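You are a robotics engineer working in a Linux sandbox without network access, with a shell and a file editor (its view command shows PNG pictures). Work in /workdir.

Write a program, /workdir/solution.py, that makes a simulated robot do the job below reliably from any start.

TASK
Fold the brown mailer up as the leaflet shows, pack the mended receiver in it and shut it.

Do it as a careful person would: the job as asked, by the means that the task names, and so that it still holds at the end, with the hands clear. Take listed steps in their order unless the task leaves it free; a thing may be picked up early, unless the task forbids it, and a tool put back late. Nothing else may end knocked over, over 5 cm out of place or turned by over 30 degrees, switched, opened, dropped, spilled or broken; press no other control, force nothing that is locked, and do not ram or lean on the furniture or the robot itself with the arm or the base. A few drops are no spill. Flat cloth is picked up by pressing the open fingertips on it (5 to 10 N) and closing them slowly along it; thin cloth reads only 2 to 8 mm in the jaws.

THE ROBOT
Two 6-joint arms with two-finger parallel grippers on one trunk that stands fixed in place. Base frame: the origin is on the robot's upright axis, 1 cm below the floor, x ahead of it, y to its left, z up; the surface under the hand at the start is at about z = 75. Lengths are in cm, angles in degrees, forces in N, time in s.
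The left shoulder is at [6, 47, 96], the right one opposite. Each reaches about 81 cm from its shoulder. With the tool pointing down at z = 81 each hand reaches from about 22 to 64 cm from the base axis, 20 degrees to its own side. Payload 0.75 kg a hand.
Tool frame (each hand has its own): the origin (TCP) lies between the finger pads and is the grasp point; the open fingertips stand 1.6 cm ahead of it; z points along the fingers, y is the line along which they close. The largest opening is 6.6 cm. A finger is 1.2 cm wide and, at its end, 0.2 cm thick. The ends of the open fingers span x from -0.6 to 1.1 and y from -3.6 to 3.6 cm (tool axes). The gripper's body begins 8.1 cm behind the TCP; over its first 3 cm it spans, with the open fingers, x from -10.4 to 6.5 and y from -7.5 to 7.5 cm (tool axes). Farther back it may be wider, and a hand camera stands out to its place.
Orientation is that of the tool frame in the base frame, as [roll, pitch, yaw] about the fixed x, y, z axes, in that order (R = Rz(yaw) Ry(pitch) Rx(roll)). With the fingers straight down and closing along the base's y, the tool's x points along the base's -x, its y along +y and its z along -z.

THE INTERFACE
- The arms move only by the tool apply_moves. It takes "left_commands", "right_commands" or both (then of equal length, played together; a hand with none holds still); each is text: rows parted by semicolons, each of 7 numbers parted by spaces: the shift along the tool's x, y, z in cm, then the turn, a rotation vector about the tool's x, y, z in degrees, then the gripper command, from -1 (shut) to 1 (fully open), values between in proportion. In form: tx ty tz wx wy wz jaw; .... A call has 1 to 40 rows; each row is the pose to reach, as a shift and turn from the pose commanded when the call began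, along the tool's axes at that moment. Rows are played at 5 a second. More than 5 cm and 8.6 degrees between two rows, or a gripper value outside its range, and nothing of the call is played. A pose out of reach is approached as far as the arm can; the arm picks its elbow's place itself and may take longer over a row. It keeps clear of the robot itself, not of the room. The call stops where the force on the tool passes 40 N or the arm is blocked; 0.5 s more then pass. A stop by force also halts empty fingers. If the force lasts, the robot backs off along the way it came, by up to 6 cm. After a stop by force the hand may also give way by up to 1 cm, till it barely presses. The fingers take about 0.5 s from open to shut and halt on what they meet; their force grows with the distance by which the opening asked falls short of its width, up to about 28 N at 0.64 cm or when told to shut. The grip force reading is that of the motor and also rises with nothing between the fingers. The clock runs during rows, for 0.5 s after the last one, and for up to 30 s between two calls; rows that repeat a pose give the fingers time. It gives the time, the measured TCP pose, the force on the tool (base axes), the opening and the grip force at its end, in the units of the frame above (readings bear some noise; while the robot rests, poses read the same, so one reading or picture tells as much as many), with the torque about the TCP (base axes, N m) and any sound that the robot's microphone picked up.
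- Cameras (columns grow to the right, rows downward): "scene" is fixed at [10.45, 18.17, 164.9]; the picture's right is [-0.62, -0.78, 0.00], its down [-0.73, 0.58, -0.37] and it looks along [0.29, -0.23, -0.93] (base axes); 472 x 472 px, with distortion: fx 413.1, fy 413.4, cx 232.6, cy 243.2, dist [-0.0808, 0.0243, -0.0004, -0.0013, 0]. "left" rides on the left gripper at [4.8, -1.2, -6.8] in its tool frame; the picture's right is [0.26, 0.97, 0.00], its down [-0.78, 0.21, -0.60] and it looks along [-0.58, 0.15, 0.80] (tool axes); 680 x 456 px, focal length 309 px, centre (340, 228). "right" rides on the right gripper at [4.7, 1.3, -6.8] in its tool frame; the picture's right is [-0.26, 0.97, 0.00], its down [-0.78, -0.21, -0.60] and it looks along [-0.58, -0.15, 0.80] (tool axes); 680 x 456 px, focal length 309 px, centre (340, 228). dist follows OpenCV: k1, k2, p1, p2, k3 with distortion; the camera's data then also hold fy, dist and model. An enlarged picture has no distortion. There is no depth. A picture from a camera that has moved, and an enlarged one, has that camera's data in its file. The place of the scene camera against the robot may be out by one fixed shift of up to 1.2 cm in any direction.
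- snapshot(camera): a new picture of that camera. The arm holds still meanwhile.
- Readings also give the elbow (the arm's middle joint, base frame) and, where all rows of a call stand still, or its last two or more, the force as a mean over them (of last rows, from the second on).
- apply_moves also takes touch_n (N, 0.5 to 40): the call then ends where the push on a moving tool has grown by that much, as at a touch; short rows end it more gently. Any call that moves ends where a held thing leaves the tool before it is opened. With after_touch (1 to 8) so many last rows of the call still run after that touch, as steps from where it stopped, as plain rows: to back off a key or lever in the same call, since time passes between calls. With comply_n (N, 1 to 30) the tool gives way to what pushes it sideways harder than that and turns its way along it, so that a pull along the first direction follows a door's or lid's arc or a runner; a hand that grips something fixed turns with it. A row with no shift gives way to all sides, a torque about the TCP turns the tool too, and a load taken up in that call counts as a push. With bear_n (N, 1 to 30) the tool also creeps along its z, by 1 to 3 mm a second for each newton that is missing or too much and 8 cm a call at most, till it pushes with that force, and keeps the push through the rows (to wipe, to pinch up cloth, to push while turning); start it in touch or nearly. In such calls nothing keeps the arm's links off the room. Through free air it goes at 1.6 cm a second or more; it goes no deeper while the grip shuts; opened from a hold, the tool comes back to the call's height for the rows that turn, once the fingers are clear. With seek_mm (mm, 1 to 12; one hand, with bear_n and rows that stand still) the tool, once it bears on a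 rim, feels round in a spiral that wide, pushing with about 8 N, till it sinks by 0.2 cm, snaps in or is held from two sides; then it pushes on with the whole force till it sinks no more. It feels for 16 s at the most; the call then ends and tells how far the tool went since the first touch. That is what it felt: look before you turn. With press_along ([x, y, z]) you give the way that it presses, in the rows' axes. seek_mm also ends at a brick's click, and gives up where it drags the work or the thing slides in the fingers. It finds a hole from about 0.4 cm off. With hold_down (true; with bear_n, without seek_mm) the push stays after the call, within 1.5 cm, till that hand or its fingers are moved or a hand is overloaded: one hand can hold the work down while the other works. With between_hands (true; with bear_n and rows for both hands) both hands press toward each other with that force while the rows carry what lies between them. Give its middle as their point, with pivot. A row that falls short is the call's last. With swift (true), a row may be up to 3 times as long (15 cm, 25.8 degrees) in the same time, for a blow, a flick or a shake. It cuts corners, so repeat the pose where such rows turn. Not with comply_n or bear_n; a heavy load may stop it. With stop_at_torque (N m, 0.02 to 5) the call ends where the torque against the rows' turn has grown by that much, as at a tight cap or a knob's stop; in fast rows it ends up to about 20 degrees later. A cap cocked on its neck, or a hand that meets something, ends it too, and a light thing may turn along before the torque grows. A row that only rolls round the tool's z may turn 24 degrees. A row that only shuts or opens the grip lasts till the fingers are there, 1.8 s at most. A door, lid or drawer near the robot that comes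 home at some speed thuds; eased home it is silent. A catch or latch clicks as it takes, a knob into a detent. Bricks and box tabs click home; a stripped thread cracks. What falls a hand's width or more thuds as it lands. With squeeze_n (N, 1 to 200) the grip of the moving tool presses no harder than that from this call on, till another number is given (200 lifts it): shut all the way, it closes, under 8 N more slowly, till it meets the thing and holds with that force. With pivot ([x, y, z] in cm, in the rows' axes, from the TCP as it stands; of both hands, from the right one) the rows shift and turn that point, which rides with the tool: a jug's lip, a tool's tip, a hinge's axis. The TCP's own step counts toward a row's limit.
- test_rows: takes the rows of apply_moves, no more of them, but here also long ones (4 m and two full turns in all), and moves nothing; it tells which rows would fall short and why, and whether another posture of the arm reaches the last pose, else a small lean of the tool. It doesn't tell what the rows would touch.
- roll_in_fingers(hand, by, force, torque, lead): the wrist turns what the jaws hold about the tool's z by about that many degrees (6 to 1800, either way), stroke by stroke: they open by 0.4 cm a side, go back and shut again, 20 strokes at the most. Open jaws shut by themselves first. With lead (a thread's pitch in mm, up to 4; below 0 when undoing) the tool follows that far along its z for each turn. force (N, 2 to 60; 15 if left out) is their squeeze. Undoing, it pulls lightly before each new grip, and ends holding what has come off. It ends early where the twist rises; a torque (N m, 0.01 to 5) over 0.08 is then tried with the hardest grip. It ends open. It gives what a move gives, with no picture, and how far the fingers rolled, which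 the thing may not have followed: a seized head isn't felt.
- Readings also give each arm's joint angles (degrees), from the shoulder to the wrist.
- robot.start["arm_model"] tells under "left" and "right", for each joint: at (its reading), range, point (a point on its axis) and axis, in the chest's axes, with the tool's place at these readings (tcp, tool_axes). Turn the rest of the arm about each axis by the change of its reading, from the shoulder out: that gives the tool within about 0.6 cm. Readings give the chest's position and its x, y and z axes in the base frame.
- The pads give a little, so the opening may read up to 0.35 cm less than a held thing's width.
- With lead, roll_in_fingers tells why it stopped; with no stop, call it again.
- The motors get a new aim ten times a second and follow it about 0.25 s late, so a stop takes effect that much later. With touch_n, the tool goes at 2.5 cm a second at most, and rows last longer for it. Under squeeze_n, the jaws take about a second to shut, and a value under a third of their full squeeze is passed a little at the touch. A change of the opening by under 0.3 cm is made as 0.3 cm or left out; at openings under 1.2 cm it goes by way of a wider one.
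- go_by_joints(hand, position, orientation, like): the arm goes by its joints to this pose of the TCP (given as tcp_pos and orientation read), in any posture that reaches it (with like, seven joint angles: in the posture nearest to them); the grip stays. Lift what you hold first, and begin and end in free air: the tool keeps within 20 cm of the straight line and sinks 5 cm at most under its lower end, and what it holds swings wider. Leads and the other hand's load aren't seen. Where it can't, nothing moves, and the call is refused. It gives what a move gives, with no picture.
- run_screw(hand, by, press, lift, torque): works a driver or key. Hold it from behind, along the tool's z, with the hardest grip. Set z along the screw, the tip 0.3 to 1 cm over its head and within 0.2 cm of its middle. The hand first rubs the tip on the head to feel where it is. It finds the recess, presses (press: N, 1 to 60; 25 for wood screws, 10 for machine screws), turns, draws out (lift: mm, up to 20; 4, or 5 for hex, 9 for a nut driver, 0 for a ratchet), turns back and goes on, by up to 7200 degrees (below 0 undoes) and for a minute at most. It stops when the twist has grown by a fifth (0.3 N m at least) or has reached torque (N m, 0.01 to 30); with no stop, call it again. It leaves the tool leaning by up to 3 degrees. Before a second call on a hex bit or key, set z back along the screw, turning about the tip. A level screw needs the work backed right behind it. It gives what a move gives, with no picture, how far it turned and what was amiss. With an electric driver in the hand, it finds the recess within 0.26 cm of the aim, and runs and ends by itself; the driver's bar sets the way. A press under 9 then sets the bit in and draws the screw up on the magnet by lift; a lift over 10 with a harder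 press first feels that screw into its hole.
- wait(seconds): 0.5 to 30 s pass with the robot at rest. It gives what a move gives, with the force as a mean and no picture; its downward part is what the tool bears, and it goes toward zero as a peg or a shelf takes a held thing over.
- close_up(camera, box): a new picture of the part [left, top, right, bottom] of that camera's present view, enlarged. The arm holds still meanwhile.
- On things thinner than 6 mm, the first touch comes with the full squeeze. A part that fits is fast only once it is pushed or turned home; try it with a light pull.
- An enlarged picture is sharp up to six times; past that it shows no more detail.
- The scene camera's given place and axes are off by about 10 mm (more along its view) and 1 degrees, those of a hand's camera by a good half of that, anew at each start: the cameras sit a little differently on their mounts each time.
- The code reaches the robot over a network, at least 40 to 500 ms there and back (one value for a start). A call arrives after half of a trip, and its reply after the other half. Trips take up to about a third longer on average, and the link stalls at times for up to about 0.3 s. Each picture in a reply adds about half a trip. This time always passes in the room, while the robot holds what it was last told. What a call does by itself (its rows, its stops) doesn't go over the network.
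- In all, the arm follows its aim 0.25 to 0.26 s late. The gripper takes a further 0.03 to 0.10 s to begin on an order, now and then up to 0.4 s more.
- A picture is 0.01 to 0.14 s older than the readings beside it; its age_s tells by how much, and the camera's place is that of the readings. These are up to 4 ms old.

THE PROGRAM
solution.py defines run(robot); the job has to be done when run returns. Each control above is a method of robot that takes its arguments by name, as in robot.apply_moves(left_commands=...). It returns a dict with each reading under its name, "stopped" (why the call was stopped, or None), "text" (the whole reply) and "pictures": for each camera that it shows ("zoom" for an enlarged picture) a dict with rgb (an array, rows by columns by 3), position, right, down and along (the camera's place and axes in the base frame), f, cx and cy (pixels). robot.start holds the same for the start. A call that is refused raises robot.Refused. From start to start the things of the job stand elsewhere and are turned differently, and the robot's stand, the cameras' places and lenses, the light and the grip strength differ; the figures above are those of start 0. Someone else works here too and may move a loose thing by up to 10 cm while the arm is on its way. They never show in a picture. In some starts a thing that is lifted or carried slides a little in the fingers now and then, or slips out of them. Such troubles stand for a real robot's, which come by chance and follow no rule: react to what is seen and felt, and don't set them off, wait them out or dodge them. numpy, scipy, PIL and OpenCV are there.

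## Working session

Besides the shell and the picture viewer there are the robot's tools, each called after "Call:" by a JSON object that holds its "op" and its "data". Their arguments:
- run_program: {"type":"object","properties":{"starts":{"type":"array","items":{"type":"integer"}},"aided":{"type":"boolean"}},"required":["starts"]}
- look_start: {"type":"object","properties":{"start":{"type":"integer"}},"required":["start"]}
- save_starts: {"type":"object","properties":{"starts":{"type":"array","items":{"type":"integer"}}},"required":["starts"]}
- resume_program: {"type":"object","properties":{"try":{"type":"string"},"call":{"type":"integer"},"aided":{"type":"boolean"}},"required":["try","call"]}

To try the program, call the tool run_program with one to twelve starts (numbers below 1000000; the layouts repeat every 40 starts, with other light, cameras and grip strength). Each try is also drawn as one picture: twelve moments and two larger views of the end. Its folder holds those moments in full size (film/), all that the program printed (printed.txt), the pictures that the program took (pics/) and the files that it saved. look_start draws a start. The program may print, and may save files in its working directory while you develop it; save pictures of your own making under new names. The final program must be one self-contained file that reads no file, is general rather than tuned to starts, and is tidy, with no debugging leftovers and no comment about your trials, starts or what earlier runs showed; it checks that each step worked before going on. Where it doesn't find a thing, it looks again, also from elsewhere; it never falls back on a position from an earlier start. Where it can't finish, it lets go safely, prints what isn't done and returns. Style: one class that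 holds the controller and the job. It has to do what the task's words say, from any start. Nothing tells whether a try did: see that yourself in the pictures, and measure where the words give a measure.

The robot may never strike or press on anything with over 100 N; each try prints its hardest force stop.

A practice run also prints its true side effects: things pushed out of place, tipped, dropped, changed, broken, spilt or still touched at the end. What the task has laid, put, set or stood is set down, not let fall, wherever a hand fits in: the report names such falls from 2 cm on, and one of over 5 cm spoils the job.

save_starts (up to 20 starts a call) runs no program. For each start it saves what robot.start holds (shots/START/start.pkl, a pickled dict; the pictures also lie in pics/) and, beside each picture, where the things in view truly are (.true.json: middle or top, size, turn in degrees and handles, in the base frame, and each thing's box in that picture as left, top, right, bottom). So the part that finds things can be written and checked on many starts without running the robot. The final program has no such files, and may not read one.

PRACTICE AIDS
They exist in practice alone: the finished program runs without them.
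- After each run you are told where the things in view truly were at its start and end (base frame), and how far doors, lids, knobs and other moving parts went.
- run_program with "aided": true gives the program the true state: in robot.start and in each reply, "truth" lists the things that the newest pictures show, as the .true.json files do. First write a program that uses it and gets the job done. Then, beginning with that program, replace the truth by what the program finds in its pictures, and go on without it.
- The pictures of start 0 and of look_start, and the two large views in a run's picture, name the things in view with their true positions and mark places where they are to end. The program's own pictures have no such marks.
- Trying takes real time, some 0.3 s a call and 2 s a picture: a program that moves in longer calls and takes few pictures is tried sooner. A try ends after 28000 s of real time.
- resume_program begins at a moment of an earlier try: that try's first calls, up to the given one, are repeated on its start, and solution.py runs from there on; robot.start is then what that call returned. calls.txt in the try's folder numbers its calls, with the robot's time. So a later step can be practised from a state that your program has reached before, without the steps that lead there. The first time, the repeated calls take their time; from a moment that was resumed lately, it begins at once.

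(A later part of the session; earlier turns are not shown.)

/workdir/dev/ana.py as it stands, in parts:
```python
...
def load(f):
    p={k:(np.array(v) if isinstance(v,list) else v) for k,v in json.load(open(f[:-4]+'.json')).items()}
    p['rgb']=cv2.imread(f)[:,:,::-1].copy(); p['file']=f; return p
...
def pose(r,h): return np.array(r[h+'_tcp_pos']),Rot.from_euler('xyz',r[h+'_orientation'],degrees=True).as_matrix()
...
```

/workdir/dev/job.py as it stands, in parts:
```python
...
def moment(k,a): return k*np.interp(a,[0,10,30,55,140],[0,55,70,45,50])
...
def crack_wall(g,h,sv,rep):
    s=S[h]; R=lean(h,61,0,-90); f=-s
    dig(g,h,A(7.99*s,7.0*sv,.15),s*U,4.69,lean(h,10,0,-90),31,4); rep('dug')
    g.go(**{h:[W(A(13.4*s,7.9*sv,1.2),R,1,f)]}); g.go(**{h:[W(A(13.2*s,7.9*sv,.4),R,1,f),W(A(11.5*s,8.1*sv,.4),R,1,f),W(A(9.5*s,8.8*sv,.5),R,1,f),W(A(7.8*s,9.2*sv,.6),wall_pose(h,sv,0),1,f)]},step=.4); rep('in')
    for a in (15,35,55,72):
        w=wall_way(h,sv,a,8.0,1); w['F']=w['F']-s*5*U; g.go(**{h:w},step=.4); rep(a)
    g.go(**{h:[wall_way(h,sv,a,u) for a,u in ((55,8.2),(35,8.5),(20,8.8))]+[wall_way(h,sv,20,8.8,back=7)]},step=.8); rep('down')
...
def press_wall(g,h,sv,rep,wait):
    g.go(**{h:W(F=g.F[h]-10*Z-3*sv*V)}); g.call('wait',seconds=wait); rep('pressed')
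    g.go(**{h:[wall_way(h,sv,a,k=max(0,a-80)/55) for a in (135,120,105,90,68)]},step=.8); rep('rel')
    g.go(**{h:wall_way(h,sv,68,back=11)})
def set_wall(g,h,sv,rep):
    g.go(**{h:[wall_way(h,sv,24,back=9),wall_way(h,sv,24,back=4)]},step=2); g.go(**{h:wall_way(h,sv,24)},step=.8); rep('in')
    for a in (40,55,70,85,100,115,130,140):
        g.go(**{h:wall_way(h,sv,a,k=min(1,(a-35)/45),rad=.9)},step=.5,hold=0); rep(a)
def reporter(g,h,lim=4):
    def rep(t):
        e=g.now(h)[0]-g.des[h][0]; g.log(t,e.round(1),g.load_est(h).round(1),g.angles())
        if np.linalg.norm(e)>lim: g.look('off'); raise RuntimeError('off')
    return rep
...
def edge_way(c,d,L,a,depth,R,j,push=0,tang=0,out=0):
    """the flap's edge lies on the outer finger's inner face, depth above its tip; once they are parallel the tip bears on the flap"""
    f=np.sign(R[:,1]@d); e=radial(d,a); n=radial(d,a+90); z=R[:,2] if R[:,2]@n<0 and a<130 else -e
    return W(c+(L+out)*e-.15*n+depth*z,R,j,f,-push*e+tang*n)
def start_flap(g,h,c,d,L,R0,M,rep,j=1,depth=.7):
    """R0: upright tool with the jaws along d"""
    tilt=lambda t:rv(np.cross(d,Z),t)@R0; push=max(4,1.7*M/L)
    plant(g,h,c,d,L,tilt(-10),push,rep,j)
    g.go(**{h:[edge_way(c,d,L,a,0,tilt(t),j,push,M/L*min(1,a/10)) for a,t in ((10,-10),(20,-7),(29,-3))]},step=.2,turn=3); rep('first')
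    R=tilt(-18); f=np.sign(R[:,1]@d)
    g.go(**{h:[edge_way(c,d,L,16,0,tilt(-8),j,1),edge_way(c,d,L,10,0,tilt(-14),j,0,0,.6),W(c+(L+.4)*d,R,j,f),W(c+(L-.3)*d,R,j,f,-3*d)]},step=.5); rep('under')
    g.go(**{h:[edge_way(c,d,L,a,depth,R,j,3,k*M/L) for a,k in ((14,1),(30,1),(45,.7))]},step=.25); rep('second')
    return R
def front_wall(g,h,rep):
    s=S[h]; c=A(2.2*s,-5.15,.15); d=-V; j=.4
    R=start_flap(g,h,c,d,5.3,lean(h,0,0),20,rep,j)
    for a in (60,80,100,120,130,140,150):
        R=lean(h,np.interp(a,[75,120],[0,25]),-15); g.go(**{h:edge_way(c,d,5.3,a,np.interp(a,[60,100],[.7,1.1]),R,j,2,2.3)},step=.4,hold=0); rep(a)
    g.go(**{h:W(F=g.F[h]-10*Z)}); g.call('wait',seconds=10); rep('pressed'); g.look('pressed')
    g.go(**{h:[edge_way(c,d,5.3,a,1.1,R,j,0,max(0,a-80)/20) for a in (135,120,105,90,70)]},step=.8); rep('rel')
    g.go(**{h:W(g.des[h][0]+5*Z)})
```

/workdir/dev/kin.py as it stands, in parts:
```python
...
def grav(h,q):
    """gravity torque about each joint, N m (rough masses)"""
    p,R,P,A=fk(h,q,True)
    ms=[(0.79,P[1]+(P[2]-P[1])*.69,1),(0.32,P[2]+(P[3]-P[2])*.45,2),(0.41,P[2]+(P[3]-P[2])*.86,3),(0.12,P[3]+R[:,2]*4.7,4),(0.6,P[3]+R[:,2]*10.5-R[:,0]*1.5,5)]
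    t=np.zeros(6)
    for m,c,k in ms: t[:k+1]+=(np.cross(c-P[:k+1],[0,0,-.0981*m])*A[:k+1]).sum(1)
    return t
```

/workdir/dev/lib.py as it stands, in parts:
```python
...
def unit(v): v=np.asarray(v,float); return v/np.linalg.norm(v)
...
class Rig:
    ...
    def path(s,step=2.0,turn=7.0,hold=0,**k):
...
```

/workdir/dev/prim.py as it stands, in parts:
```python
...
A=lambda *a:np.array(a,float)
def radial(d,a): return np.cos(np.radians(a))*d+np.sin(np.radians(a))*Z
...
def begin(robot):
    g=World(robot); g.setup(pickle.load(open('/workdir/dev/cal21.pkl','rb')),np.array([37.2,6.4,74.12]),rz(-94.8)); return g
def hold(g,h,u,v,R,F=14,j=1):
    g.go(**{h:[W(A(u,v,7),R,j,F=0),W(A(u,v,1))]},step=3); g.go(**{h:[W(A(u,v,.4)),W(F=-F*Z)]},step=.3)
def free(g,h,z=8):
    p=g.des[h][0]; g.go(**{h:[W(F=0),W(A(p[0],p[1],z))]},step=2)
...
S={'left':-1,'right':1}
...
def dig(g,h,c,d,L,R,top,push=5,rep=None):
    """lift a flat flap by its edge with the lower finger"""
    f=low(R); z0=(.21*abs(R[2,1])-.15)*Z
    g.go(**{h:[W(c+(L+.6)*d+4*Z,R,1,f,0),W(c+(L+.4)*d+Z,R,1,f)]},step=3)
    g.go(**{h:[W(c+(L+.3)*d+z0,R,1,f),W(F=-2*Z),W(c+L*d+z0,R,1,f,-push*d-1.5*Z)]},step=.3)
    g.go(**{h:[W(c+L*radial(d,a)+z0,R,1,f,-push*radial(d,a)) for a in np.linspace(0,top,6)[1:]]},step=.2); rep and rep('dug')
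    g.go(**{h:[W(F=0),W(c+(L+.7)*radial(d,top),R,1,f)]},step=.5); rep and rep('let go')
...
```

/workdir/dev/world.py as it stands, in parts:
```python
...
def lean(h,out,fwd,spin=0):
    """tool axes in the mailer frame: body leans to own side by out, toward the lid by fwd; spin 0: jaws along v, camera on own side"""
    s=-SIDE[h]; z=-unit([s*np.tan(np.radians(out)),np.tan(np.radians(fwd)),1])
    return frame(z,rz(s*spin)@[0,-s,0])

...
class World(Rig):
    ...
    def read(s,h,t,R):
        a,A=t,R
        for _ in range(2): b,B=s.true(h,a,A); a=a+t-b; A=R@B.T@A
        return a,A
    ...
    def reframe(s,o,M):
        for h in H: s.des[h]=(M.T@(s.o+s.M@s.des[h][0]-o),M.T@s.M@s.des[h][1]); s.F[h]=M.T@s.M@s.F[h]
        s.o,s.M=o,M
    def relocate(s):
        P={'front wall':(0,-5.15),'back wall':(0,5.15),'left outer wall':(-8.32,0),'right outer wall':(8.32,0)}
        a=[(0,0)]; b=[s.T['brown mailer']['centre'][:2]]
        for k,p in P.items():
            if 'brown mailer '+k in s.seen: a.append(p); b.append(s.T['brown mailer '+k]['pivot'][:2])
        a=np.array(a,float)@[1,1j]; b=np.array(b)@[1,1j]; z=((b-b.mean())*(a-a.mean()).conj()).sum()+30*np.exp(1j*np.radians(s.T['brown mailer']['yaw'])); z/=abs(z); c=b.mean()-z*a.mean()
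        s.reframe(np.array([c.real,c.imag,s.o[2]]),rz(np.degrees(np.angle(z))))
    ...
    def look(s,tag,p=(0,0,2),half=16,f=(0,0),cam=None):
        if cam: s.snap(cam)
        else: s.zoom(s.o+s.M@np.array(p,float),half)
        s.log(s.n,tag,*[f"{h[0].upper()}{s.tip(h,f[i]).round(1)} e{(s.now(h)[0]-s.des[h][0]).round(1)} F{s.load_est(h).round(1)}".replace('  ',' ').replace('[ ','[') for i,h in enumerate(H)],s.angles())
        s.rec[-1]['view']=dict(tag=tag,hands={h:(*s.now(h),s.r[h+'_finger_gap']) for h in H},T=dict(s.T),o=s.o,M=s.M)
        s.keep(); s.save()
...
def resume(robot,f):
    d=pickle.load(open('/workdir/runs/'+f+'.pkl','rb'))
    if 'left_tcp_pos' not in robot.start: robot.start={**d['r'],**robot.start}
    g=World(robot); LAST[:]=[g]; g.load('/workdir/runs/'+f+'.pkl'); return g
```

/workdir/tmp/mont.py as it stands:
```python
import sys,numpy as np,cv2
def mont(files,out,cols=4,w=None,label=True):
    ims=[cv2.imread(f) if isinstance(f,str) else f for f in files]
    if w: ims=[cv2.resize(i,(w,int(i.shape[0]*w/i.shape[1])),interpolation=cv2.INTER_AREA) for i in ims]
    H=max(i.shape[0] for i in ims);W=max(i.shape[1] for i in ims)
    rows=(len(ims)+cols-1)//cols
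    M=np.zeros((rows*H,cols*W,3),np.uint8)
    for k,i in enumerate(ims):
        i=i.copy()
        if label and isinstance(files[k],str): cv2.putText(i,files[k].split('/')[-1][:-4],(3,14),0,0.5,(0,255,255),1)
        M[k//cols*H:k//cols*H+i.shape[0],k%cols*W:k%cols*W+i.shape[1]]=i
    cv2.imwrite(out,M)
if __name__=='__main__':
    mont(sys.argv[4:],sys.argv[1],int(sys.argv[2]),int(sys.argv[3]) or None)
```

```bash
cd /workdir && cat >> dev/job.py <<'E'
def shift(g,h,x,y,yaw):
    """drag with the holding hand"""
    p,R=g.now(h); p[2]=g.des[h][0][2]; R=g.des[h][1]; g.go(**{h:W(F=-9*Z)})
    g.reframe(A(x,y,g.o[2]),rz(yaw)); e=p-g.des[h][0]
    g.go(**{h:W(p,R,F=-9*Z+2.5*unit(e))},step=.8)
    g.go(**{h:W(A(*g.now(h)[0][:2],p[2]),F=-5*Z)}); free(g,h,3)
E
cat > solution.py <<'E'
import sys; sys.path.insert(0,'/workdir/dev')
from job import *
@guarded
def run(robot):
    g=resume(robot,'020_start21/state10'); h='left'; o='right'; rep=reporter(g,h)
    g.go(left=W(A(-20,0,14))); g.look('start'); g.relocate()
    hold(g,o,1,-.8,rz(-20)@lean('right',30,0),16,1)
    crack_wall(g,h,1,rep); g.go(left=W(A(-19,0,10)))
    shift(g,o,39,1,-90); g.look('A'); g.relocate()
    hold(g,o,3,2.9,lean('right',42,0),16,-.25)
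    front_wall(g,h,rep)
    g.go(left=W(A(-19,0,10))); free(g,o); hold(g,o,15,0,lean('right',35,0),15); g.look('FW'); g.relocate()
    set_wall(g,h,1,rep); press_wall(g,h,1,rep,10); g.look('BW B'); g.relocate()
E
```

```text
(no output)
```

Call:
{"op": "resume_program", "data": {"try": "020_start21", "call": 10, "aided": true}}

```text
start 21: the program ran to its end; ended at 169 s after 61 calls; force stops 0; side effects: post box right inner is still touched; picture: runs/057_start21/film.png
truly, at the start (base frame, cm): brown mailer middle [37.2, 6.4, 74.3], turned -95.0 degrees; mended receiver middle [53.9, -18.9, 75.3], turned -1.0 degrees; brown mailer inside top [37.6, 6.4, 74.4], turned -95.0 degrees; brown mailer left front ear middle [30.4, 17.2, 74.3], turned to -0.0 degrees (shut 90.0, open 0.0); brown mailer left outer wall middle [38.1, 17.4, 74.3], turned to -0.0 degrees (shut 90.0, open 0.0); brown mailer front wall middle [29.4, 7.1, 74.3], turned to 0.0 degrees (shut 90.0, open 0.0); brown mailer left wall top middle [38.4, 20.3, 74.3], turned to -0.0 degrees (shut 90.0, open 0.0); brown mailer left inner wall middle [38.6, 23.2, 74.3], turned to -0.0 degrees (shut 90.0, open 0.0); brown mailer left back ear middle [45.7, 15.9, 74.3], turned to 0.0 degrees (shut 90.0, open 0.0); brown mailer back wall middle [45.0, 5.7, 74.3], turned to -0.0 degrees (shut 90.0, open 0.0); brown mailer right front ear middle [28.7, -3.1, 74.3], turned to -0.0 degrees (shut 90.0, open 0.0); brown mailer right outer wall middle [36.3, -4.6, 74.3], turned to -0.0 degrees (shut 90.0, open 0.0); brown mailer right inner wall middle [35.8, -10.4, 74.3], turned to -0.0 degrees (shut 90.0, open 0.0); brown mailer right wall top middle [36.0, -7.5, 74.3],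 turned to -0.0 degrees (shut 90.0, open 0.0); brown mailer left lid wing middle [53.4, 14.2, 74.3], turned to 0.0 degrees (shut 90.0, open 0.0); brown mailer right back ear middle [44.0, -4.4, 74.3], turned to 0.0 degrees (shut 90.0, open 0.0)
truly, at the end (base frame, cm): brown mailer middle [38.1, 1.5, 74.3], turned -93.0 degrees; mended receiver middle [53.9, -18.9, 75.3], turned -1.0 degrees; brown mailer inside top [38.5, 1.4, 74.4], turned -93.0 degrees; brown mailer right inner wall middle [37.1, -15.4, 74.3], turned to 0.3 degrees (shut 90.0, open 0.0); brown mailer right wall top middle [37.3, -12.5, 74.3], turned to -0.3 degrees (shut 90.0, open 0.0); brown mailer right outer wall middle [37.4, -9.5, 74.3], turned to -0.0 degrees (shut 90.0, open 0.0); brown mailer right front ear middle [31.8, -8.4, 76.7], turned to -9.1 degrees (shut 90.0, open 0.0); brown mailer right back ear middle [45.1, -9.2, 74.3], turned to 0.0 degrees (shut 90.0, open 0.0); brown mailer left back ear middle [46.4, 11.2, 74.4], turned to 3.3 degrees (shut 90.0, open 0.0); brown mailer left inner wall middle [39.1, 18.3, 74.3], turned to -0.0 degrees (shut 90.0, open 0.0); brown mailer left wall top middle [38.9, 15.4, 74.3], turned to 0.3 degrees (shut 90.0, open 0.0); brown mailer left outer wall middle [38.8, 12.4, 74.3], turned to 0.0 degrees (shut 90.0, open 0.0); brown mailer front wall middle [32.8, 1.8, 76.9], turned to 85.5 degrees (shut 90.0, open 0.0); brown mailer left lid wing middle [54.1, 9.6, 74.3], turned to 0.0 degrees (shut 90.0, open 0.0); brown mailer right lid wing middle [53.0, -8.6, 74.3], turned to 0.0 degrees (shut 90.0, open 0.0); brown mailer left front ear middle [33.0, 12.0, 76.7], turned to -9.1 degrees (shut 90.0, open 0.0)
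truly, parts that move: brown mailer left front ear turns from 90 (shut) to 0 (open) degrees: -0 at the start, -21.4 to -0 on the way, -9.1 at the end; brown mailer left outer wall turns from 90 (shut) to 0 (open) degrees: -0 at the start, -0 to 0.1 on the way, 0 at the end; brown mailer front wall turns from 90 (shut) to 0 (open) degrees: 0 at the start, 0 to 143.9 on the way, 85.5 at the end; brown mailer left wall top turns from 90 (shut) to 0 (open) degrees: -0 at the start, -0 to 0.3 on the way, 0.3 at the end; brown mailer left inner wall turns from 90 (shut) to 0 (open) degrees: -0 at the start, -0 to -0 on the way, -0 at the end; brown mailer left back ear turns from 90 (shut) to 0 (open) degrees: 0 at the start, 0 to 3.9 on the way, 3.3 at the end; brown mailer back wall turns from 90 (shut) to 0 (open) degrees: -0 at the start, -0 to -0 on the way, -0 at the end; brown mailer right front ear turns from 90 (shut) to 0 (open) degrees: -0 at the start, -21.4 to -0 on the way, -9.1 at the end
```

```bash
cd /workdir && ./show 4 320
```

```text
runs/057_start21
13 start L[-20.1 -0.1 13.9] e[-0.1 -0.1 -0.1] F[0.3 -0.1 -7.6] R[11.8 -0.1 7.4] e[-0.1 -0. 0.1] F[0.8 -0.4 1.3] | [35.8, 0.7, 74.3] -90.0 t0
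dug [-0.1 -0.1 -0. ] [0. -0.1 -0.3] lbe=4 | [35.5, 0.3, 74.3] -91.0 t0
in [-0.1 -0. 0. ] [0.6 0.6 1.3] lbe=3 | [35.5, 0.3, 74.3] -91.0 t0
15 [2.1 -2.2 0.9] [1.1 0.8 -0.3] lbe=3 | [35.4, 0.4, 74.3] -91.0 t0
35 [2.4 -2.6 0.9] [0.5 0.3 -0.2] lbe=3 | [35.4, 0.5, 74.3] -91.0 t0
55 [2.2 -2.7 0.6] [0.6 0.3 -1.5] lbe=3 | [35.4, 0.5, 74.3] -91.0 t0
72 [2.1 -2.9 0.4] [0.9 0.5 0.5] lbe=3 | [35.4, 0.5, 74.3] -91.0 t0
down [-0.1 -0.1 0.2] [0.8 0.8 0.3] lbe=3 | [35.3, 0.4, 74.3] -91.0 t0
32 A L[-18.7 -3.1 10.1] e[-0. 0.1 0.1] F[-0.4 -0.8 -1. ] R[0.6 -2.4 3. ] e[0. -0.1 -0. ] F[1.7 -1. 1.5] lbe=3 | [37.4, 1.2, 74.3] -91.0 t0
planted [-0.1 0. -0.1] [-0.9 5.6 7. ] lbe=3 | [37.5, 1.3, 74.3] -91.0 t0
first [-0.1 0. -0.2] [-0.4 6.9 5.1] FW=27 lbe=3 | [37.5, 1.2, 74.3] -92.0 t0
under [-0.1 0.1 -0.1] [-1. 2. 2.] FW=8 lbe=3 | [37.7, 1.3, 74.3] -93.0 t0
second [-0.2 0.2 -0.1] [-1.7 2.4 3.8] FW=43 lbe=3 | [37.7, 1.3, 74.3] -93.0 t0
60 [-0.1 0.1 -0.2] [-1.3 1.8 5.1] FW=58 lbe=3 | [37.7, 1.3, 74.3] -93.0 t0
80 [-0.1 -0.1 -0.1] [-0.2 2.5 -1.8] FW=76 lbe=3 | [37.7, 1.3, 74.3] -93.0 t0
100 [-0.1 -0.3 -0.2] [-0.9 1.7 0.8] FW=92 lbe=3 | [37.7, 1.4, 74.3] -93.0 t0
120 [-0. -0.5 -0. ] [0.3 2. -2.3] FW=110 lbe=3 | [37.7, 1.4, 74.3] -93.0 t0
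130 [0.1 -0.8 -0.2] [-1.7 0.5 -0.1] FW=120 lbe=3 | [37.7, 1.4, 74.3] -93.0 t0
140 [0.1 -0.6 -0.2] [2.1 2.5 -5.9] FW=134 lbe=3 | [37.7, 1.4, 74.3] -93.0 t0
150 [0.1 -0.8 0.2] [4.6 4. -9.2] FW=140 lfe=-8 rfe=-8 lbe=3 | [37.7, 1.4, 74.3] -93.0 t0
pressed [-0. -1.1 -0.4] [5.6 4.9 -20.1] FW=144 lfe=-21 rfe=-21 lbe=3 | [37.8, 1.4, 74.3] -93.0 t0
49 pressed L[-2.5 -0.4 2.5] e[-0. -1.1 -0.4] F[5.6 4.9 -20.1] R[3. 3.2 0.7] e[-0. 0.3 0.3] F[3. -1.6 -7.5] FW=144 lfe=-21 rfe=-21 lbe=3 | [37.8, 1.4, 74.3] -93.0 t0
rel [-0.2 0.1 0.1] [0.9 0.3 -0.9] FW=86 lfe=-9 rfe=-9 lbe=3 | [37.7, 1.4, 74.3] -93.0 t0
56 FW L[-18.9 -0. 10. ] e[0.1 -0. -0. ] F[-0.1 0.1 0.4] R[14.9 0. 0.7] e[-0.1 0. 0.3] F[0.6 -0.1 -13.3] FW=86 lfe=-9 rfe=-9 lbe=3 | [37.8, 1.4, 74.3] -93.0 t0
in [0.1 -0.1 0.1] [-0.4 -0.2 -0.3] lfe=-9 rfe=-9 lbe=3 | [37.8, 1.4, 74.3] -93.0 t0
40 [0.2 -0.3 0.1] [0.1 0.1 -0.9] lfe=-9 rfe=-9 lbe=3 | [37.8, 1.4, 74.3] -93.0 t0
55 [0.5 -0.8 -0.1] [1.2 1. 0.1] FW=86 lfe=-9 rfe=-9 lbe=3 | [37.8, 1.4, 74.3] -93.0 t0
70 [0.9 -1.5 -0.2] [0.9 0.9 -1.2] FW=86 lfe=-9 rfe=-9 lbe=3 | [37.9, 1.5, 74.3] -93.0 t0
85 [0.9 -1.8 -0.5] [-0.3 -0.3 -2.2] FW=86 lfe=-9 rfe=-9 lbe=3 | [38.0, 1.5, 74.3] -93.0 t0
100 [0.7 -1.4 -0.5] [-0.4 -0.2 -2.2] FW=86 lfe=-9 rfe=-9 lbe=3 | [38.1, 1.5, 74.3] -93.0 t0
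115 [0.3 -0.9 -0.7] [-1.2 -1. -1.5] FW=86 lfe=-9 rfe=-9 lbe=3 | [38.1, 1.5, 74.3] -93.0 t0
130 [-0.1 -0.3 -0.6] [-1. -1.2 -1.8] FW=86 lfe=-9 rfe=-9 lbe=3 | [38.1, 1.5, 74.3] -93.0 t0
140 [-0.3 0.1 -0.7] [-0. -0.4 -1.6] FW=86 lfe=-9 rfe=-9 lbe=3 | [38.1, 1.5, 74.3] -93.0 t0
pressed [-0.2 -1.6 -2. ] [-0.4 -0.6 -0.7] FW=86 lfe=-9 rfe=-9 lbe=3 | [38.1, 1.5, 74.3] -93.0 t0
rel [-0.1 -0. -0.2] [-0.7 -1. -1.4] FW=86 lfe=-9 rfe=-9 lbe=3 | [38.1, 1.5, 74.3] -93.0 t0
71 BW B L[-15.8 6.5 11.1] e[-0. -0. 0.1] F[0.6 0.7 -1.1] R[15.2 0.4 0.7] e[-0.1 0.3 0.3] F[7.7 -6. -10.8] FW=86 lfe=-9 rfe=-9 lbe=3 | [38.1, 1.5, 74.3] -93.0 t0
```

```bash
cd /workdir && cat > tmp/t1.py <<'E'
import sys; sys.path.insert(0,'/workdir/dev')
from job import *
from ana import pose
rec=[r for r in pickle.load(open('runs/057_start21/rec.pkl','rb')) if 'cam' not in r]
for r in rec[1:9]+rec[14:23]+rec[36:41]:
    o=[r['n']]
    for h in H:
        t,R=pose(r['r'],h); q=ik(h,t,R); qc=ik(h,*r['cmd'][h]); g=grav(h,q)
        o+=[(t+R@TIP).round(2)]+([(qc+SAG*g-q).round(1)] if h=='right' else [])
    print(*o,np.array(r['r']['right_contact_force']).round())
print(W0+W1*abs(g),q)
E
python3 tmp/t1.py | sed 's/  */ /g; s/\[ /[/g'
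```

```text
14 [35.01 20.13 88.15] [35.47 -0.61 74.92] [0. 0.6 -0. 1.6 -0.3 -1.7] [-5. -7. 4.]
15 [35.01 20.14 88.15] [35.35 -0.7 74.52] [0.2 3. 1.8 -0.7 1.9 0.6] [4. 6. 21.]
16 [42.68 10.42 75.76] [35.34 -0.7 74.52] [0.1 3. 1.7 -0.7 1.9 0.6] [3. 4. 22.]
17 [42.91 9.45 74.9 ] [35.26 -0.77 74.54] [1.4 1.2 0.3 -0.2 1.1 0.3] [6. 2. 6.]
18 [41.93 7.8 77.63] [35.12 -0.85 74.54] [0.9 1.6 0.5 -0.8 1. 1.1] [2. -2. 14.]
19 [42.88 9.85 77.9 ] [35.13 -0.89 74.54] [-0.1 3.2 1.4 -0.9 1.4 1.2] [4. 5. 22.]
20 [43.74 12.82 78.29] [35.13 -0.88 74.54] [-0.1 3.2 1.4 -1. 1.3 1.4] [4. 5. 21.]
21 [44.98 7.07 77.79] [35.13 -0.89 74.53] [-0.1 3.2 1.4 -1.1 1.4 1.4] [4. 5. 22.]
27 [35.94 19.76 84.24] [34.82 -0.71 74.53] [-0.5 3.2 1.6 -0.1 1.2 0.6] [2. 4. 20.]
28 [35.94 19.76 84.24] [34.82 -0.68 74.57] [-0.5 0.6 0. -0.2 -0.1 0.7] [0. 2. 3.]
29 [35.95 19.77 84.25] [37.08 0.04 74.57] [-2.6 2.3 -0.2 -0.1 0.1 -0.5] [-12. -6. 16.]
30 [35.95 19.78 84.25] [37.07 -0.16 74.58] [0.2 0.2 0.2 -0.7 0.9 0.8] [7. 8. 0.]
31 [35.95 19.78 84.25] [37.02 0.01 77. ] [0.1 -0.8 0.2 -0.3 0.5 0.3] [5. 7. -6.]
33 [35.95 19.78 84.25] [40.85 -2.31 75.3 ] [0.2 0.9 -0.5 0.1 -0.5 0. ] [-5. -4. 4.]
34 [35.95 19.78 84.25] [41.03 -2.23 74.93] [0. 3.2 1.6 -1.2 -0.9 -0.2] [-0. -2. 26.]
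35 [28.76 3.62 75.57] [41.03 -2.22 74.93] [0. 3.2 1.6 -1.2 -1. -0.3] [-1. -2. 26.]
36 [29.18 3.39 74.68] [41.02 -2.25 74.93] [3.5 3.3 2. -1.5 0.9 0.3] [8. -1. 21.]
52 [38. 20.26 84.35] [40.98 -2.21 74.94] [-0.2 1.8 0.6 -0.1 -0.6 -1.3] [-3. -3. 14.]
53 [38. 20.26 84.35] [40.61 -2.01 82.33] [-0.2 -1.1 -0.1 0. -0.3 -0.1] [1. 1. -4.]
54 [38. 20.27 84.36] [37.32 -13.94 75.16] [-0.2 0.7 -0.4 -0.1 -0.2 -0.1] [-4. -4. 3.]
55 [38. 20.27 84.36] [37.4 -13.9 74.87] [-0.3 2.6 1.3 -0.7 -1.5 -0.3] [-2. -3. 31.]
57 [46.97 10.6 80.13] [37.41 -13.9 74.87] [-0.3 2.7 1.2 -0.9 -1.4 -0.3] [-1. -2. 30.]
[0.15 0.81 0.44 0.17 0.2 0.17] [33.64 33. 115.04 74.09 29.9 -121.92]
```

```bash
cd /workdir && python3 - <<'E'
s=open('dev/job.py').read()
s=s.replace("dig(g,h,A(7.99*s,7.0*sv,.15),s*U,4.69,lean(h,10,0,-90),31,4); rep('dug')","""c=A(7.99*s,7.2*sv,.15); Q=start_flap(g,h,c,s*U,4.69,lean(h,0,0,-90),6,rep,top=38)
    g.go(**{h:[edge_way(c,s*U,4.69,15,.7,Q,1),edge_way(c,s*U,4.69,15,.7,Q,1,0,0,.8)]}); rep('dug')""")
s=s.replace("def start_flap(g,h,c,d,L,R0,M,rep,j=1,depth=.7)","def start_flap(g,h,c,d,L,R0,M,rep,j=1,depth=.7,top=45)").replace("push=max(4,1.7*M/L)","push=max(5,1.7*M/L)").replace("(30,1),(45,.7))","(30,1),(top,.7))")
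s=s.replace("7.9*sv,.4),R,1,f),W(A(11.5*s,8.1*sv,.4)","7.9*sv,.5),R,1,f),W(A(11.5*s,8.1*sv,.5)")
s=s.replace("lim=4)","lim=2.2)")
open('dev/job.py','w').write(s)
s=open('solution.py').read()
s=s.replace("hold(g,o,1,-.8,rz(-20)@lean('right',30,0),16,1)","hold(g,o,1,0,rz(-20)@lean('right',30,0),16,1); g.look('held'); g.relocate()")
open('solution.py','w').write(s)
E
```

```text
(no output)
```

Call:
{"op": "resume_program", "data": {"try": "020_start21", "call": 10, "aided": true}}

```text
start 21: the program ran to its end; ended at 58 s after 17 calls; force stops 0; side effects: post box is still touched; post box left back ear is still touched; picture: runs/058_start21/film.png
truly, at the start (base frame, cm): brown mailer middle [37.2, 6.4, 74.3], turned -95.0 degrees; mended receiver middle [53.9, -18.9, 75.3], turned -1.0 degrees; brown mailer inside top [37.6, 6.4, 74.4], turned -95.0 degrees; brown mailer left front ear middle [30.4, 17.2, 74.3], turned to -0.0 degrees (shut 90.0, open 0.0); brown mailer left outer wall middle [38.1, 17.4, 74.3], turned to -0.0 degrees (shut 90.0, open 0.0); brown mailer front wall middle [29.4, 7.1, 74.3], turned to 0.0 degrees (shut 90.0, open 0.0); brown mailer left wall top middle [38.4, 20.3, 74.3], turned to -0.0 degrees (shut 90.0, open 0.0); brown mailer left inner wall middle [38.6, 23.2, 74.3], turned to -0.0 degrees (shut 90.0, open 0.0); brown mailer left back ear middle [45.7, 15.9, 74.3], turned to 0.0 degrees (shut 90.0, open 0.0); brown mailer back wall middle [45.0, 5.7, 74.3], turned to -0.0 degrees (shut 90.0, open 0.0); brown mailer right front ear middle [28.7, -3.1, 74.3], turned to -0.0 degrees (shut 90.0, open 0.0); brown mailer right outer wall middle [36.3, -4.6, 74.3], turned to -0.0 degrees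 (shut 90.0, open 0.0); brown mailer right inner wall middle [35.8, -10.4, 74.3], turned to -0.0 degrees (shut 90.0, open 0.0); brown mailer right wall top middle [36.0, -7.5, 74.3], turned to -0.0 degrees (shut 90.0, open 0.0); brown mailer left lid wing middle [53.4, 14.2, 74.3], turned to 0.0 degrees (shut 90.0, open 0.0); brown mailer right back ear middle [44.0, -4.4, 74.3], turned to 0.0 degrees (shut 90.0, open 0.0)
truly, at the end (base frame, cm): brown mailer middle [35.8, 0.1, 74.3], turned -96.0 degrees; mended receiver middle [53.9, -18.9, 75.3], turned -1.0 degrees; brown mailer inside top [36.2, 0.0, 74.4], turned -96.0 degrees; brown mailer left back ear middle [44.1, 6.3, 76.3], turned to 114.2 degrees (shut 90.0, open 0.0); brown mailer front wall middle [28.0, 1.0, 74.3], turned to 0.0 degrees (shut 90.0, open 0.0); brown mailer left outer wall middle [37.0, 11.0, 74.3], turned to 0.0 degrees (shut 90.0, open 0.0); brown mailer back wall middle [43.5, -0.8, 74.3], turned to 0.8 degrees (shut 90.0, open 0.0); brown mailer left wall top middle [37.3, 14.0, 74.3], turned to 0.3 degrees (shut 90.0, open 0.0); brown mailer right outer wall middle [34.5, -10.8, 74.3], turned to 0.0 degrees (shut 90.0, open 0.0); brown mailer left inner wall middle [37.6, 16.9, 74.3], turned to -0.0 degrees (shut 90.0, open 0.0); brown mailer right front ear middle [27.0, -9.2, 74.3], turned to 0.1 degrees (shut 90.0, open 0.0); brown mailer right back ear middle [42.2, -10.9, 74.3], turned to 0.0 degrees (shut 90.0, open 0.0); brown mailer left lid wing middle [52.2, 7.4, 74.5], turned to 0.0 degrees (shut 90.0, open 0.0); brown mailer right wall top middle [34.2, -13.8, 74.3], turned to 0.5 degrees (shut 90.0, open 0.0); brown mailer left front ear middle [29.3, 11.1, 74.3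], turned to 0.0 degrees (shut 90.0, open 0.0); brown mailer lid middle [51.1, -1.6, 74.5], turned to 0.6 degrees (shut 90.0, open 0.0)
truly, parts that move: brown mailer left front ear turns from 90 (shut) to 0 (open) degrees: -0 at the start, -0 to -0 on the way, 0 at the end; brown mailer left outer wall turns from 90 (shut) to 0 (open) degrees: -0 at the start, -0 to -0 on the way, 0 at the end; brown mailer front wall turns from 90 (shut) to 0 (open) degrees: 0 at the start, 0 to 0 on the way, 0 at the end; brown mailer left wall top turns from 90 (shut) to 0 (open) degrees: -0 at the start, -0 to 0.3 on the way, 0.3 at the end; brown mailer left inner wall turns from 90 (shut) to 0 (open) degrees: -0 at the start, -0 to -0 on the way, -0 at the end; brown mailer left back ear turns from 90 (shut) to 0 (open) degrees: 0 at the start, 0 to 114.2 on the way, 114.2 at the end; brown mailer back wall turns from 90 (shut) to 0 (open) degrees: -0 at the start, -0 to 15.5 on the way, 0.8 at the end; brown mailer right front ear turns from 90 (shut) to 0 (open) degrees: -0 at the start, -0 to 0.1 on the way, 0.1 at the end
ABORT RuntimeError('off') ['run:110', 'run:8', 'crack_wall:18', 'rep:34']
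```

```bash
cd /workdir && ./show 4 320
```

```text
runs/058_start21
13 start L[-20.1 -0.1 13.9] e[-0.1 -0.1 -0.1] F[0.3 -0.1 -7.6] R[11.8 -0.1 7.4] e[-0.1 -0. 0.1] F[0.8 -0.4 1.3] | [35.8, 0.7, 74.3] -90.0 t0
16 held L[-19.4 -0.9 13.8] e[-0.1 -0.1 -0.2] F[-0. -0.4 -5.5] R[1. -0.1 0.5] e[-0. -0.1 0.1] F[-1.5 1. -17.2] | [35.6, 0.5, 74.3] -90.0 t0
planted [0.1 0. -0.1] [3.2 -1.5 3.7] | [35.6, 0.5, 74.3] -90.0 t0
first [0.5 0.1 0.2] [1.7 -2.5 4.3] lbe=32 | [35.5, 0.3, 74.3] -91.0 t0
under [0.2 -0.2 0. ] [0.5 -1.6 9.2] lbe=8 | [35.5, 0.3, 74.3] -91.0 t0
second [0.3 -0.2 0.1] [-0.5 -2.4 6.4] lbe=37 | [35.5, 0.2, 74.3] -91.0 t0
dug [-0.1 0.1 0.2] [0.6 0.3 -0.6] lbe=15 | [35.5, 0.2, 74.3] -91.0 t0
in [-0.5 0.2 -0.3] [1.5 0.3 0.6] BW=2 lbe=29 | [35.5, 0.2, 74.3] -91.0 t0
15 [-0.1 -0.1 0.3] [6. -0.4 1.6] BW=16 lbe=48 | [35.5, 0.2, 74.3] -92.0 t0
35 [2.1 -2.4 0.9] [-0.2 -1.1 -0.9] lbe=114 | [35.8, 0.1, 74.3] -96.0 t0
27 off L[-5.9 4. 5.7] e[2.1 -2.4 0.9] F[-0.2 -1.1 -0.9] R[0.8 -0.1 0.6] e[-0. -0.2 0.2] F[-5.9 3.5 -17.8] lbe=114 | [35.8, 0.1, 74.3] -96.0 t0
ABORT RuntimeError('off') ['run:110', 'run:8', 'crack_wall:18', 'rep:34']
```

```bash
cd /workdir && cat >> dev/job.py <<'E'
def crack_wing(g,h,rep):
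    s=S[h]; c=A(7.21*s,16.2,.15); Q=start_flap(g,h,c,s*U,4.36,lean(h,0,0,-90),12,rep,top=42)
    g.go(**{h:[edge_way(c,s*U,4.36,17,.7,Q,1),edge_way(c,s*U,4.36,17,.7,Q,1,0,0,.8)]}); rep('dug')
def wing_way(h,a,u=9,k=0,back=0,r=10.3,z=.35):
    s=S[h]; R=rv(U,.85*a)@lean(h,60,0,-90)
    return W(A(u*s,5.15,.15)+r*radial(V,a)+z*radial(V,a+90)-back*R[:,2],R,1,-s,k*moment(.28,a)/r*radial(V,a+90))
def lift_by_wing(g,h,rep,top=75):
    g.go(**{h:wing_way(h,0,12.5,z=1)}); g.go(**{h:[wing_way(h,0,12),wing_way(h,0,10.2),wing_way(h,2)]},step=.4); rep('in')
    for a in (15,35,55,top): g.go(**{h:wing_way(h,a,k=1)},step=.8); rep(a)
    g.go(**{h:[wing_way(h,a) for a in (55,35,22)]+[wing_way(h,22,17)]},step=1.5); rep('out')
E
cat > solution.py <<'E'
import sys; sys.path.insert(0,'/workdir/dev')
from job import *
@guarded
def run(robot):
    g=resume(robot,'020_start21/state10'); h='left'; o='right'; rep=reporter(g,h)
    g.go(left=W(A(-20,0,14))); g.look('start'); g.relocate()
    hold(g,o,4,15.5,rz(-15)@lean('right',35,0),15,1); g.look('held'); g.relocate()
    crack_wing(g,h,rep); free(g,o,3)
    hold(g,o,1,-1,rz(-20)@lean('right',30,0),15,1)
    lift_by_wing(g,h,rep); g.go(left=W(A(-19,0,10)))
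    shift(g,o,40,1,-90); g.look('A'); g.relocate()
    hold(g,o,3,2.9,lean('right',42,0),16,-.25)
    front_wall(g,h,rep)
    g.go(left=W(A(-19,0,10))); free(g,o); hold(g,o,15,0,lean('right',35,0),15); g.look('FW'); g.relocate()
    set_wall(g,h,1,rep); press_wall(g,h,1,rep,10); g.look('BW B'); g.relocate()
E
sed -i 's/for a in (60,80,100,120,130,140,150)/for a in (65,90,115,135,150)/; s/g.log(t,e.round(1),g.load_est(h).round(1),g.angles())/g.log(t,e.round(1),g.angles())/' dev/job.py
```

```text
(no output)
```

Call:
{"op": "resume_program", "data": {"try": "020_start21", "call": 10, "aided": true}}

```text
start 21: the program ran to its end; ended at 172 s after 63 calls; force stops 0; side effects: post box right inner is still touched; picture: runs/059_start21/film.png
truly, at the start (base frame, cm): brown mailer middle [37.2, 6.4, 74.3], turned -95.0 degrees; mended receiver middle [53.9, -18.9, 75.3], turned -1.0 degrees; brown mailer inside top [37.6, 6.4, 74.4], turned -95.0 degrees; brown mailer left front ear middle [30.4, 17.2, 74.3], turned to -0.0 degrees (shut 90.0, open 0.0); brown mailer left outer wall middle [38.1, 17.4, 74.3], turned to -0.0 degrees (shut 90.0, open 0.0); brown mailer front wall middle [29.4, 7.1, 74.3], turned to 0.0 degrees (shut 90.0, open 0.0); brown mailer left wall top middle [38.4, 20.3, 74.3], turned to -0.0 degrees (shut 90.0, open 0.0); brown mailer left inner wall middle [38.6, 23.2, 74.3], turned to -0.0 degrees (shut 90.0, open 0.0); brown mailer left back ear middle [45.7, 15.9, 74.3], turned to 0.0 degrees (shut 90.0, open 0.0); brown mailer back wall middle [45.0, 5.7, 74.3], turned to -0.0 degrees (shut 90.0, open 0.0); brown mailer right front ear middle [28.7, -3.1, 74.3], turned to -0.0 degrees (shut 90.0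, open 0.0); brown mailer right outer wall middle [36.3, -4.6, 74.3], turned to -0.0 degrees (shut 90.0, open 0.0); brown mailer right inner wall middle [35.8, -10.4, 74.3], turned to -0.0 degrees (shut 90.0, open 0.0); brown mailer right wall top middle [36.0, -7.5, 74.3], turned to -0.0 degrees (shut 90.0, open 0.0); brown mailer left lid wing middle [53.4, 14.2, 74.3], turned to 0.0 degrees (shut 90.0, open 0.0); brown mailer right back ear middle [44.0, -4.4, 74.3], turned to 0.0 degrees (shut 90.0, open 0.0)
truly, at the end (base frame, cm): brown mailer middle [39.8, 1.8, 74.3], turned -94.0 degrees; mended receiver middle [53.9, -18.9, 75.3], turned -1.0 degrees; brown mailer inside top [40.2, 1.8, 74.4], turned -94.0 degrees; brown mailer right inner wall middle [38.7, -15.1, 74.3], turned to 0.2 degrees (shut 90.0, open 0.0); brown mailer right wall top middle [38.9, -12.2, 74.3], turned to -0.2 degrees (shut 90.0, open 0.0); brown mailer left outer wall middle [40.6, 12.8, 74.3], turned to 0.0 degrees (shut 90.0, open 0.0); brown mailer left front ear middle [34.8, 12.3, 76.7], turned to -11.1 degrees (shut 90.0, open 0.0); brown mailer left wall top middle [40.8, 15.7, 74.3], turned to 0.3 degrees (shut 90.0, open 0.0); brown mailer right outer wall middle [39.1, -9.2, 74.3], turned to 0.0 degrees (shut 90.0, open 0.0); brown mailer left inner wall middle [41.0, 18.6, 74.3], turned to -0.0 degrees (shut 90.0, open 0.0); brown mailer right front ear middle [33.4, -8.0, 76.7], turned to -11.1 degrees (shut 90.0, open 0.0); brown mailer left back ear middle [48.1, 11.5, 74.7], turned to 0.0 degrees (shut 90.0, open 0.0); brown mailer right back ear middle [46.7, -8.9, 74.7], turned to 0.1 degrees (shut 90.0, open 0.0); brown mailer front wall middle [34.5, 2.2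, 76.9], turned to 86.1 degrees (shut 90.0, open 0.0); brown mailer back wall middle [47.6, 1.3, 74.8], turned to 10.8 degrees (shut 90.0, open 0.0); brown mailer left lid wing middle [55.6, 9.6, 77.1], turned to 26.7 degrees (shut 90.0, open 0.0)
truly, parts that move: brown mailer left front ear turns from 90 (shut) to 0 (open) degrees: -0 at the start, -24.5 to -0 on the way, -11.1 at the end; brown mailer left outer wall turns from 90 (shut) to 0 (open) degrees: -0 at the start, -0 to 0.2 on the way, 0 at the end; brown mailer front wall turns from 90 (shut) to 0 (open) degrees: 0 at the start, 0 to 145 on the way, 86.1 at the end; brown mailer left wall top turns from 90 (shut) to 0 (open) degrees: -0 at the start, -0 to 0.3 on the way, 0.3 at the end; brown mailer left inner wall turns from 90 (shut) to 0 (open) degrees: -0 at the start, -0 to -0 on the way, -0 at the end; brown mailer left back ear turns from 90 (shut) to 0 (open) degrees: 0 at the start, 0 to 0 on the way, 0 at the end; brown mailer back wall turns from 90 (shut) to 0 (open) degrees: -0 at the start, -0 to 37.1 on the way, 10.8 at the end; brown mailer right front ear turns from 90 (shut) to 0 (open) degrees: -0 at the start, -24.5 to -0 on the way, -11.1 at the end
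ABORT RuntimeError('off') ['run:110', 'run:15', 'press_wall:24', 'rep:34']
```

```bash
cd /workdir && ./show 4 320
```

```text
runs/059_start21
13 start L[-20.1 -0.1 13.8] e[-0.1 -0.1 -0.2] F[-1.1 -1.2 -2.8] R[11.8 -0.1 7.4] e[-0.1 -0. 0.1] F[0.8 -0.4 1.3] | [35.8, 0.7, 74.3] -90.0 t0
16 held L[-19.4 -0.9 13.8] e[-0.1 -0.1 -0.2] F[-1.1 -1.2 -2.8] R[4.1 15.6 0.6] e[0.1 0.1 0.2] F[-2.1 1.7 -25.5] | [35.6, 0.5, 74.3] -90.0 t0
planted [0.1 0.2 -0.1] | [35.6, 0.5, 74.3] -90.0 t0
first [0.6 0.2 0.5] lw=36 | [35.6, 0.6, 74.3] -92.0 t0
under [0.3 -0.2 0. ] lw=12 | [35.6, 0.6, 74.3] -92.0 t0
second [0.7 -0.3 0. ] lw=48 | [35.6, 0.6, 74.3] -92.0 t0
dug [-0. 0. 0.1] lw=22 | [35.6, 0.6, 74.3] -92.0 t0
in [-0.1 0.2 -0.1] lw=26 | [35.6, 0.5, 74.3] -92.0 t0
15 [-0. -0. -0.] BW=9 LID=4 lw=35 | [35.6, 0.4, 74.3] -92.0 t0
35 [-0.1 -0.2 -0.1] BW=22 LID=7 lw=48 | [35.6, 0.4, 74.3] -92.0 t0
55 [-0.1 0. -0.2] BW=37 LID=8 lw=54 | [35.6, 0.4, 74.3] -92.0 t0
75 [0.3 -0.6 -0.1] BW=10 lw=26 | [35.6, 0.4, 74.3] -92.0 t0
out [0. -0.2 0.2] BW=10 lw=26 | [35.6, 0.4, 74.3] -92.0 t0
38 A L[-18.3 -4.5 10.1] e[0.2 -0.1 0.1] F[-3.4 -2.8 0.7] R[0.6 -2. 2.8] e[0.2 -0.1 -0.2] F[2.3 -1.6 5. ] BW=12 | [39.0, 1.7, 74.3] -92.0 t0
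planted [-0.1 0.1 -0.1] BW=12 | [39.0, 1.7, 74.3] -92.0 t0
first [-0.1 -0. -0.3] FW=26 BW=12 | [39.0, 1.7, 74.3] -92.0 t0
under [0. 0. 0.1] FW=8 BW=12 | [39.2, 1.7, 74.3] -93.0 t0
second [-0. -0.2 -0.2] FW=40 BW=12 | [39.2, 1.7, 74.3] -93.0 t0
65 [0. 0.2 -0.2] FW=64 BW=12 | [39.2, 1.7, 74.3] -93.0 t0
90 [0.1 -0.4 -0.2] FW=81 BW=12 | [39.3, 1.8, 74.3] -93.0 t0
115 [0.1 -0.4 -0.1] FW=108 BW=12 | [39.3, 1.8, 74.3] -93.0 t0
135 [0.1 -0.6 -0.2] FW=128 BW=12 | [39.3, 1.8, 74.3] -93.0 t0
150 [0.2 -0.7 0.2] FW=140 BW=12 lfe=-8 rfe=-8 | [39.4, 1.8, 74.3] -93.0 t0
pressed [0. -1.1 -0.5] FW=145 BW=12 lfe=-24 rfe=-24 | [39.4, 1.8, 74.3] -93.0 t0
53 pressed L[-2.4 -0.4 2.4] e[0. -1.1 -0.5] F[6.4 5.8 -22.8] R[3.1 3.2 0.7] e[0.1 0.3 0.3] F[1.1 -0.5 -9.5] FW=145 BW=12 lfe=-24 rfe=-24 | [39.4, 1.8, 74.3] -93.0 t0
rel [0.1 0.2 0.1] FW=86 BW=12 lfe=-11 rfe=-11 | [39.4, 1.8, 74.3] -93.0 t0
60 FW L[-19. -0. 10.] e[-0. -0. -0.] F[0. -0. -0.3] R[15. 0.2 0.7] e[-0. 0.2 0.3] F[0. -0.3 -15.8] FW=86 BW=12 lfe=-11 rfe=-11 | [39.4, 1.9, 74.3] -93.0 t0
in [-1. 0.6 -0. ] BW=9 lfe=-11 rfe=-11 LID=2 lw=24 | [39.6, 1.9, 74.3] -94.0 t0
40 [0.3 -0.5 -0. ] BW=10 lfe=-11 rfe=-11 lw=27 | [39.6, 1.9, 74.3] -94.0 t0
55 [0.5 -0.9 -0.1] FW=86 BW=10 lfe=-11 rfe=-11 lw=27 | [39.6, 1.9, 74.3] -94.0 t0
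70 [0.8 -1.5 -0.3] FW=86 BW=10 lfe=-11 rfe=-11 lw=27 | [39.7, 1.9, 74.3] -94.0 t0
85 [0.8 -1.7 -0.5] FW=86 BW=11 lfe=-11 rfe=-11 lw=27 | [39.9, 1.9, 74.3] -94.0 t0
100 [0.5 -1.3 -0.6] FW=86 BW=11 lfe=-11 rfe=-11 lw=27 | [39.9, 1.9, 74.3] -94.0 t0
115 [0.2 -0.9 -0.7] FW=86 BW=11 lfe=-11 rfe=-11 lw=27 | [39.9, 1.8, 74.3] -94.0 t0
130 [-0. -0.4 -0.6] FW=86 BW=11 lfe=-11 rfe=-11 lw=27 | [39.9, 1.8, 74.3] -94.0 t0
140 [-0.2 0. -0.5] FW=86 BW=11 lfe=-11 rfe=-11 lw=27 | [39.9, 1.8, 74.3] -94.0 t0
pressed [-0.1 -1.5 -2. ] FW=86 BW=11 lfe=-11 rfe=-11 lw=27 | [39.8, 1.8, 74.3] -94.0 t0
73 off L[-9.1 -1.7 1. ] e[-0.1 -1.5 -2. ] F[-0.4 -0.6 -1.9] R[15.3 0.5 0.7] e[0.1 0.5 0.3] F[-0.8 2.8 -6.2] FW=86 BW=11 lfe=-11 rfe=-11 lw=27 | [39.8, 1.8, 74.3] -94.0 t0
ABORT RuntimeError('off') ['run:110', 'run:15', 'press_wall:24', 'rep:34']
```

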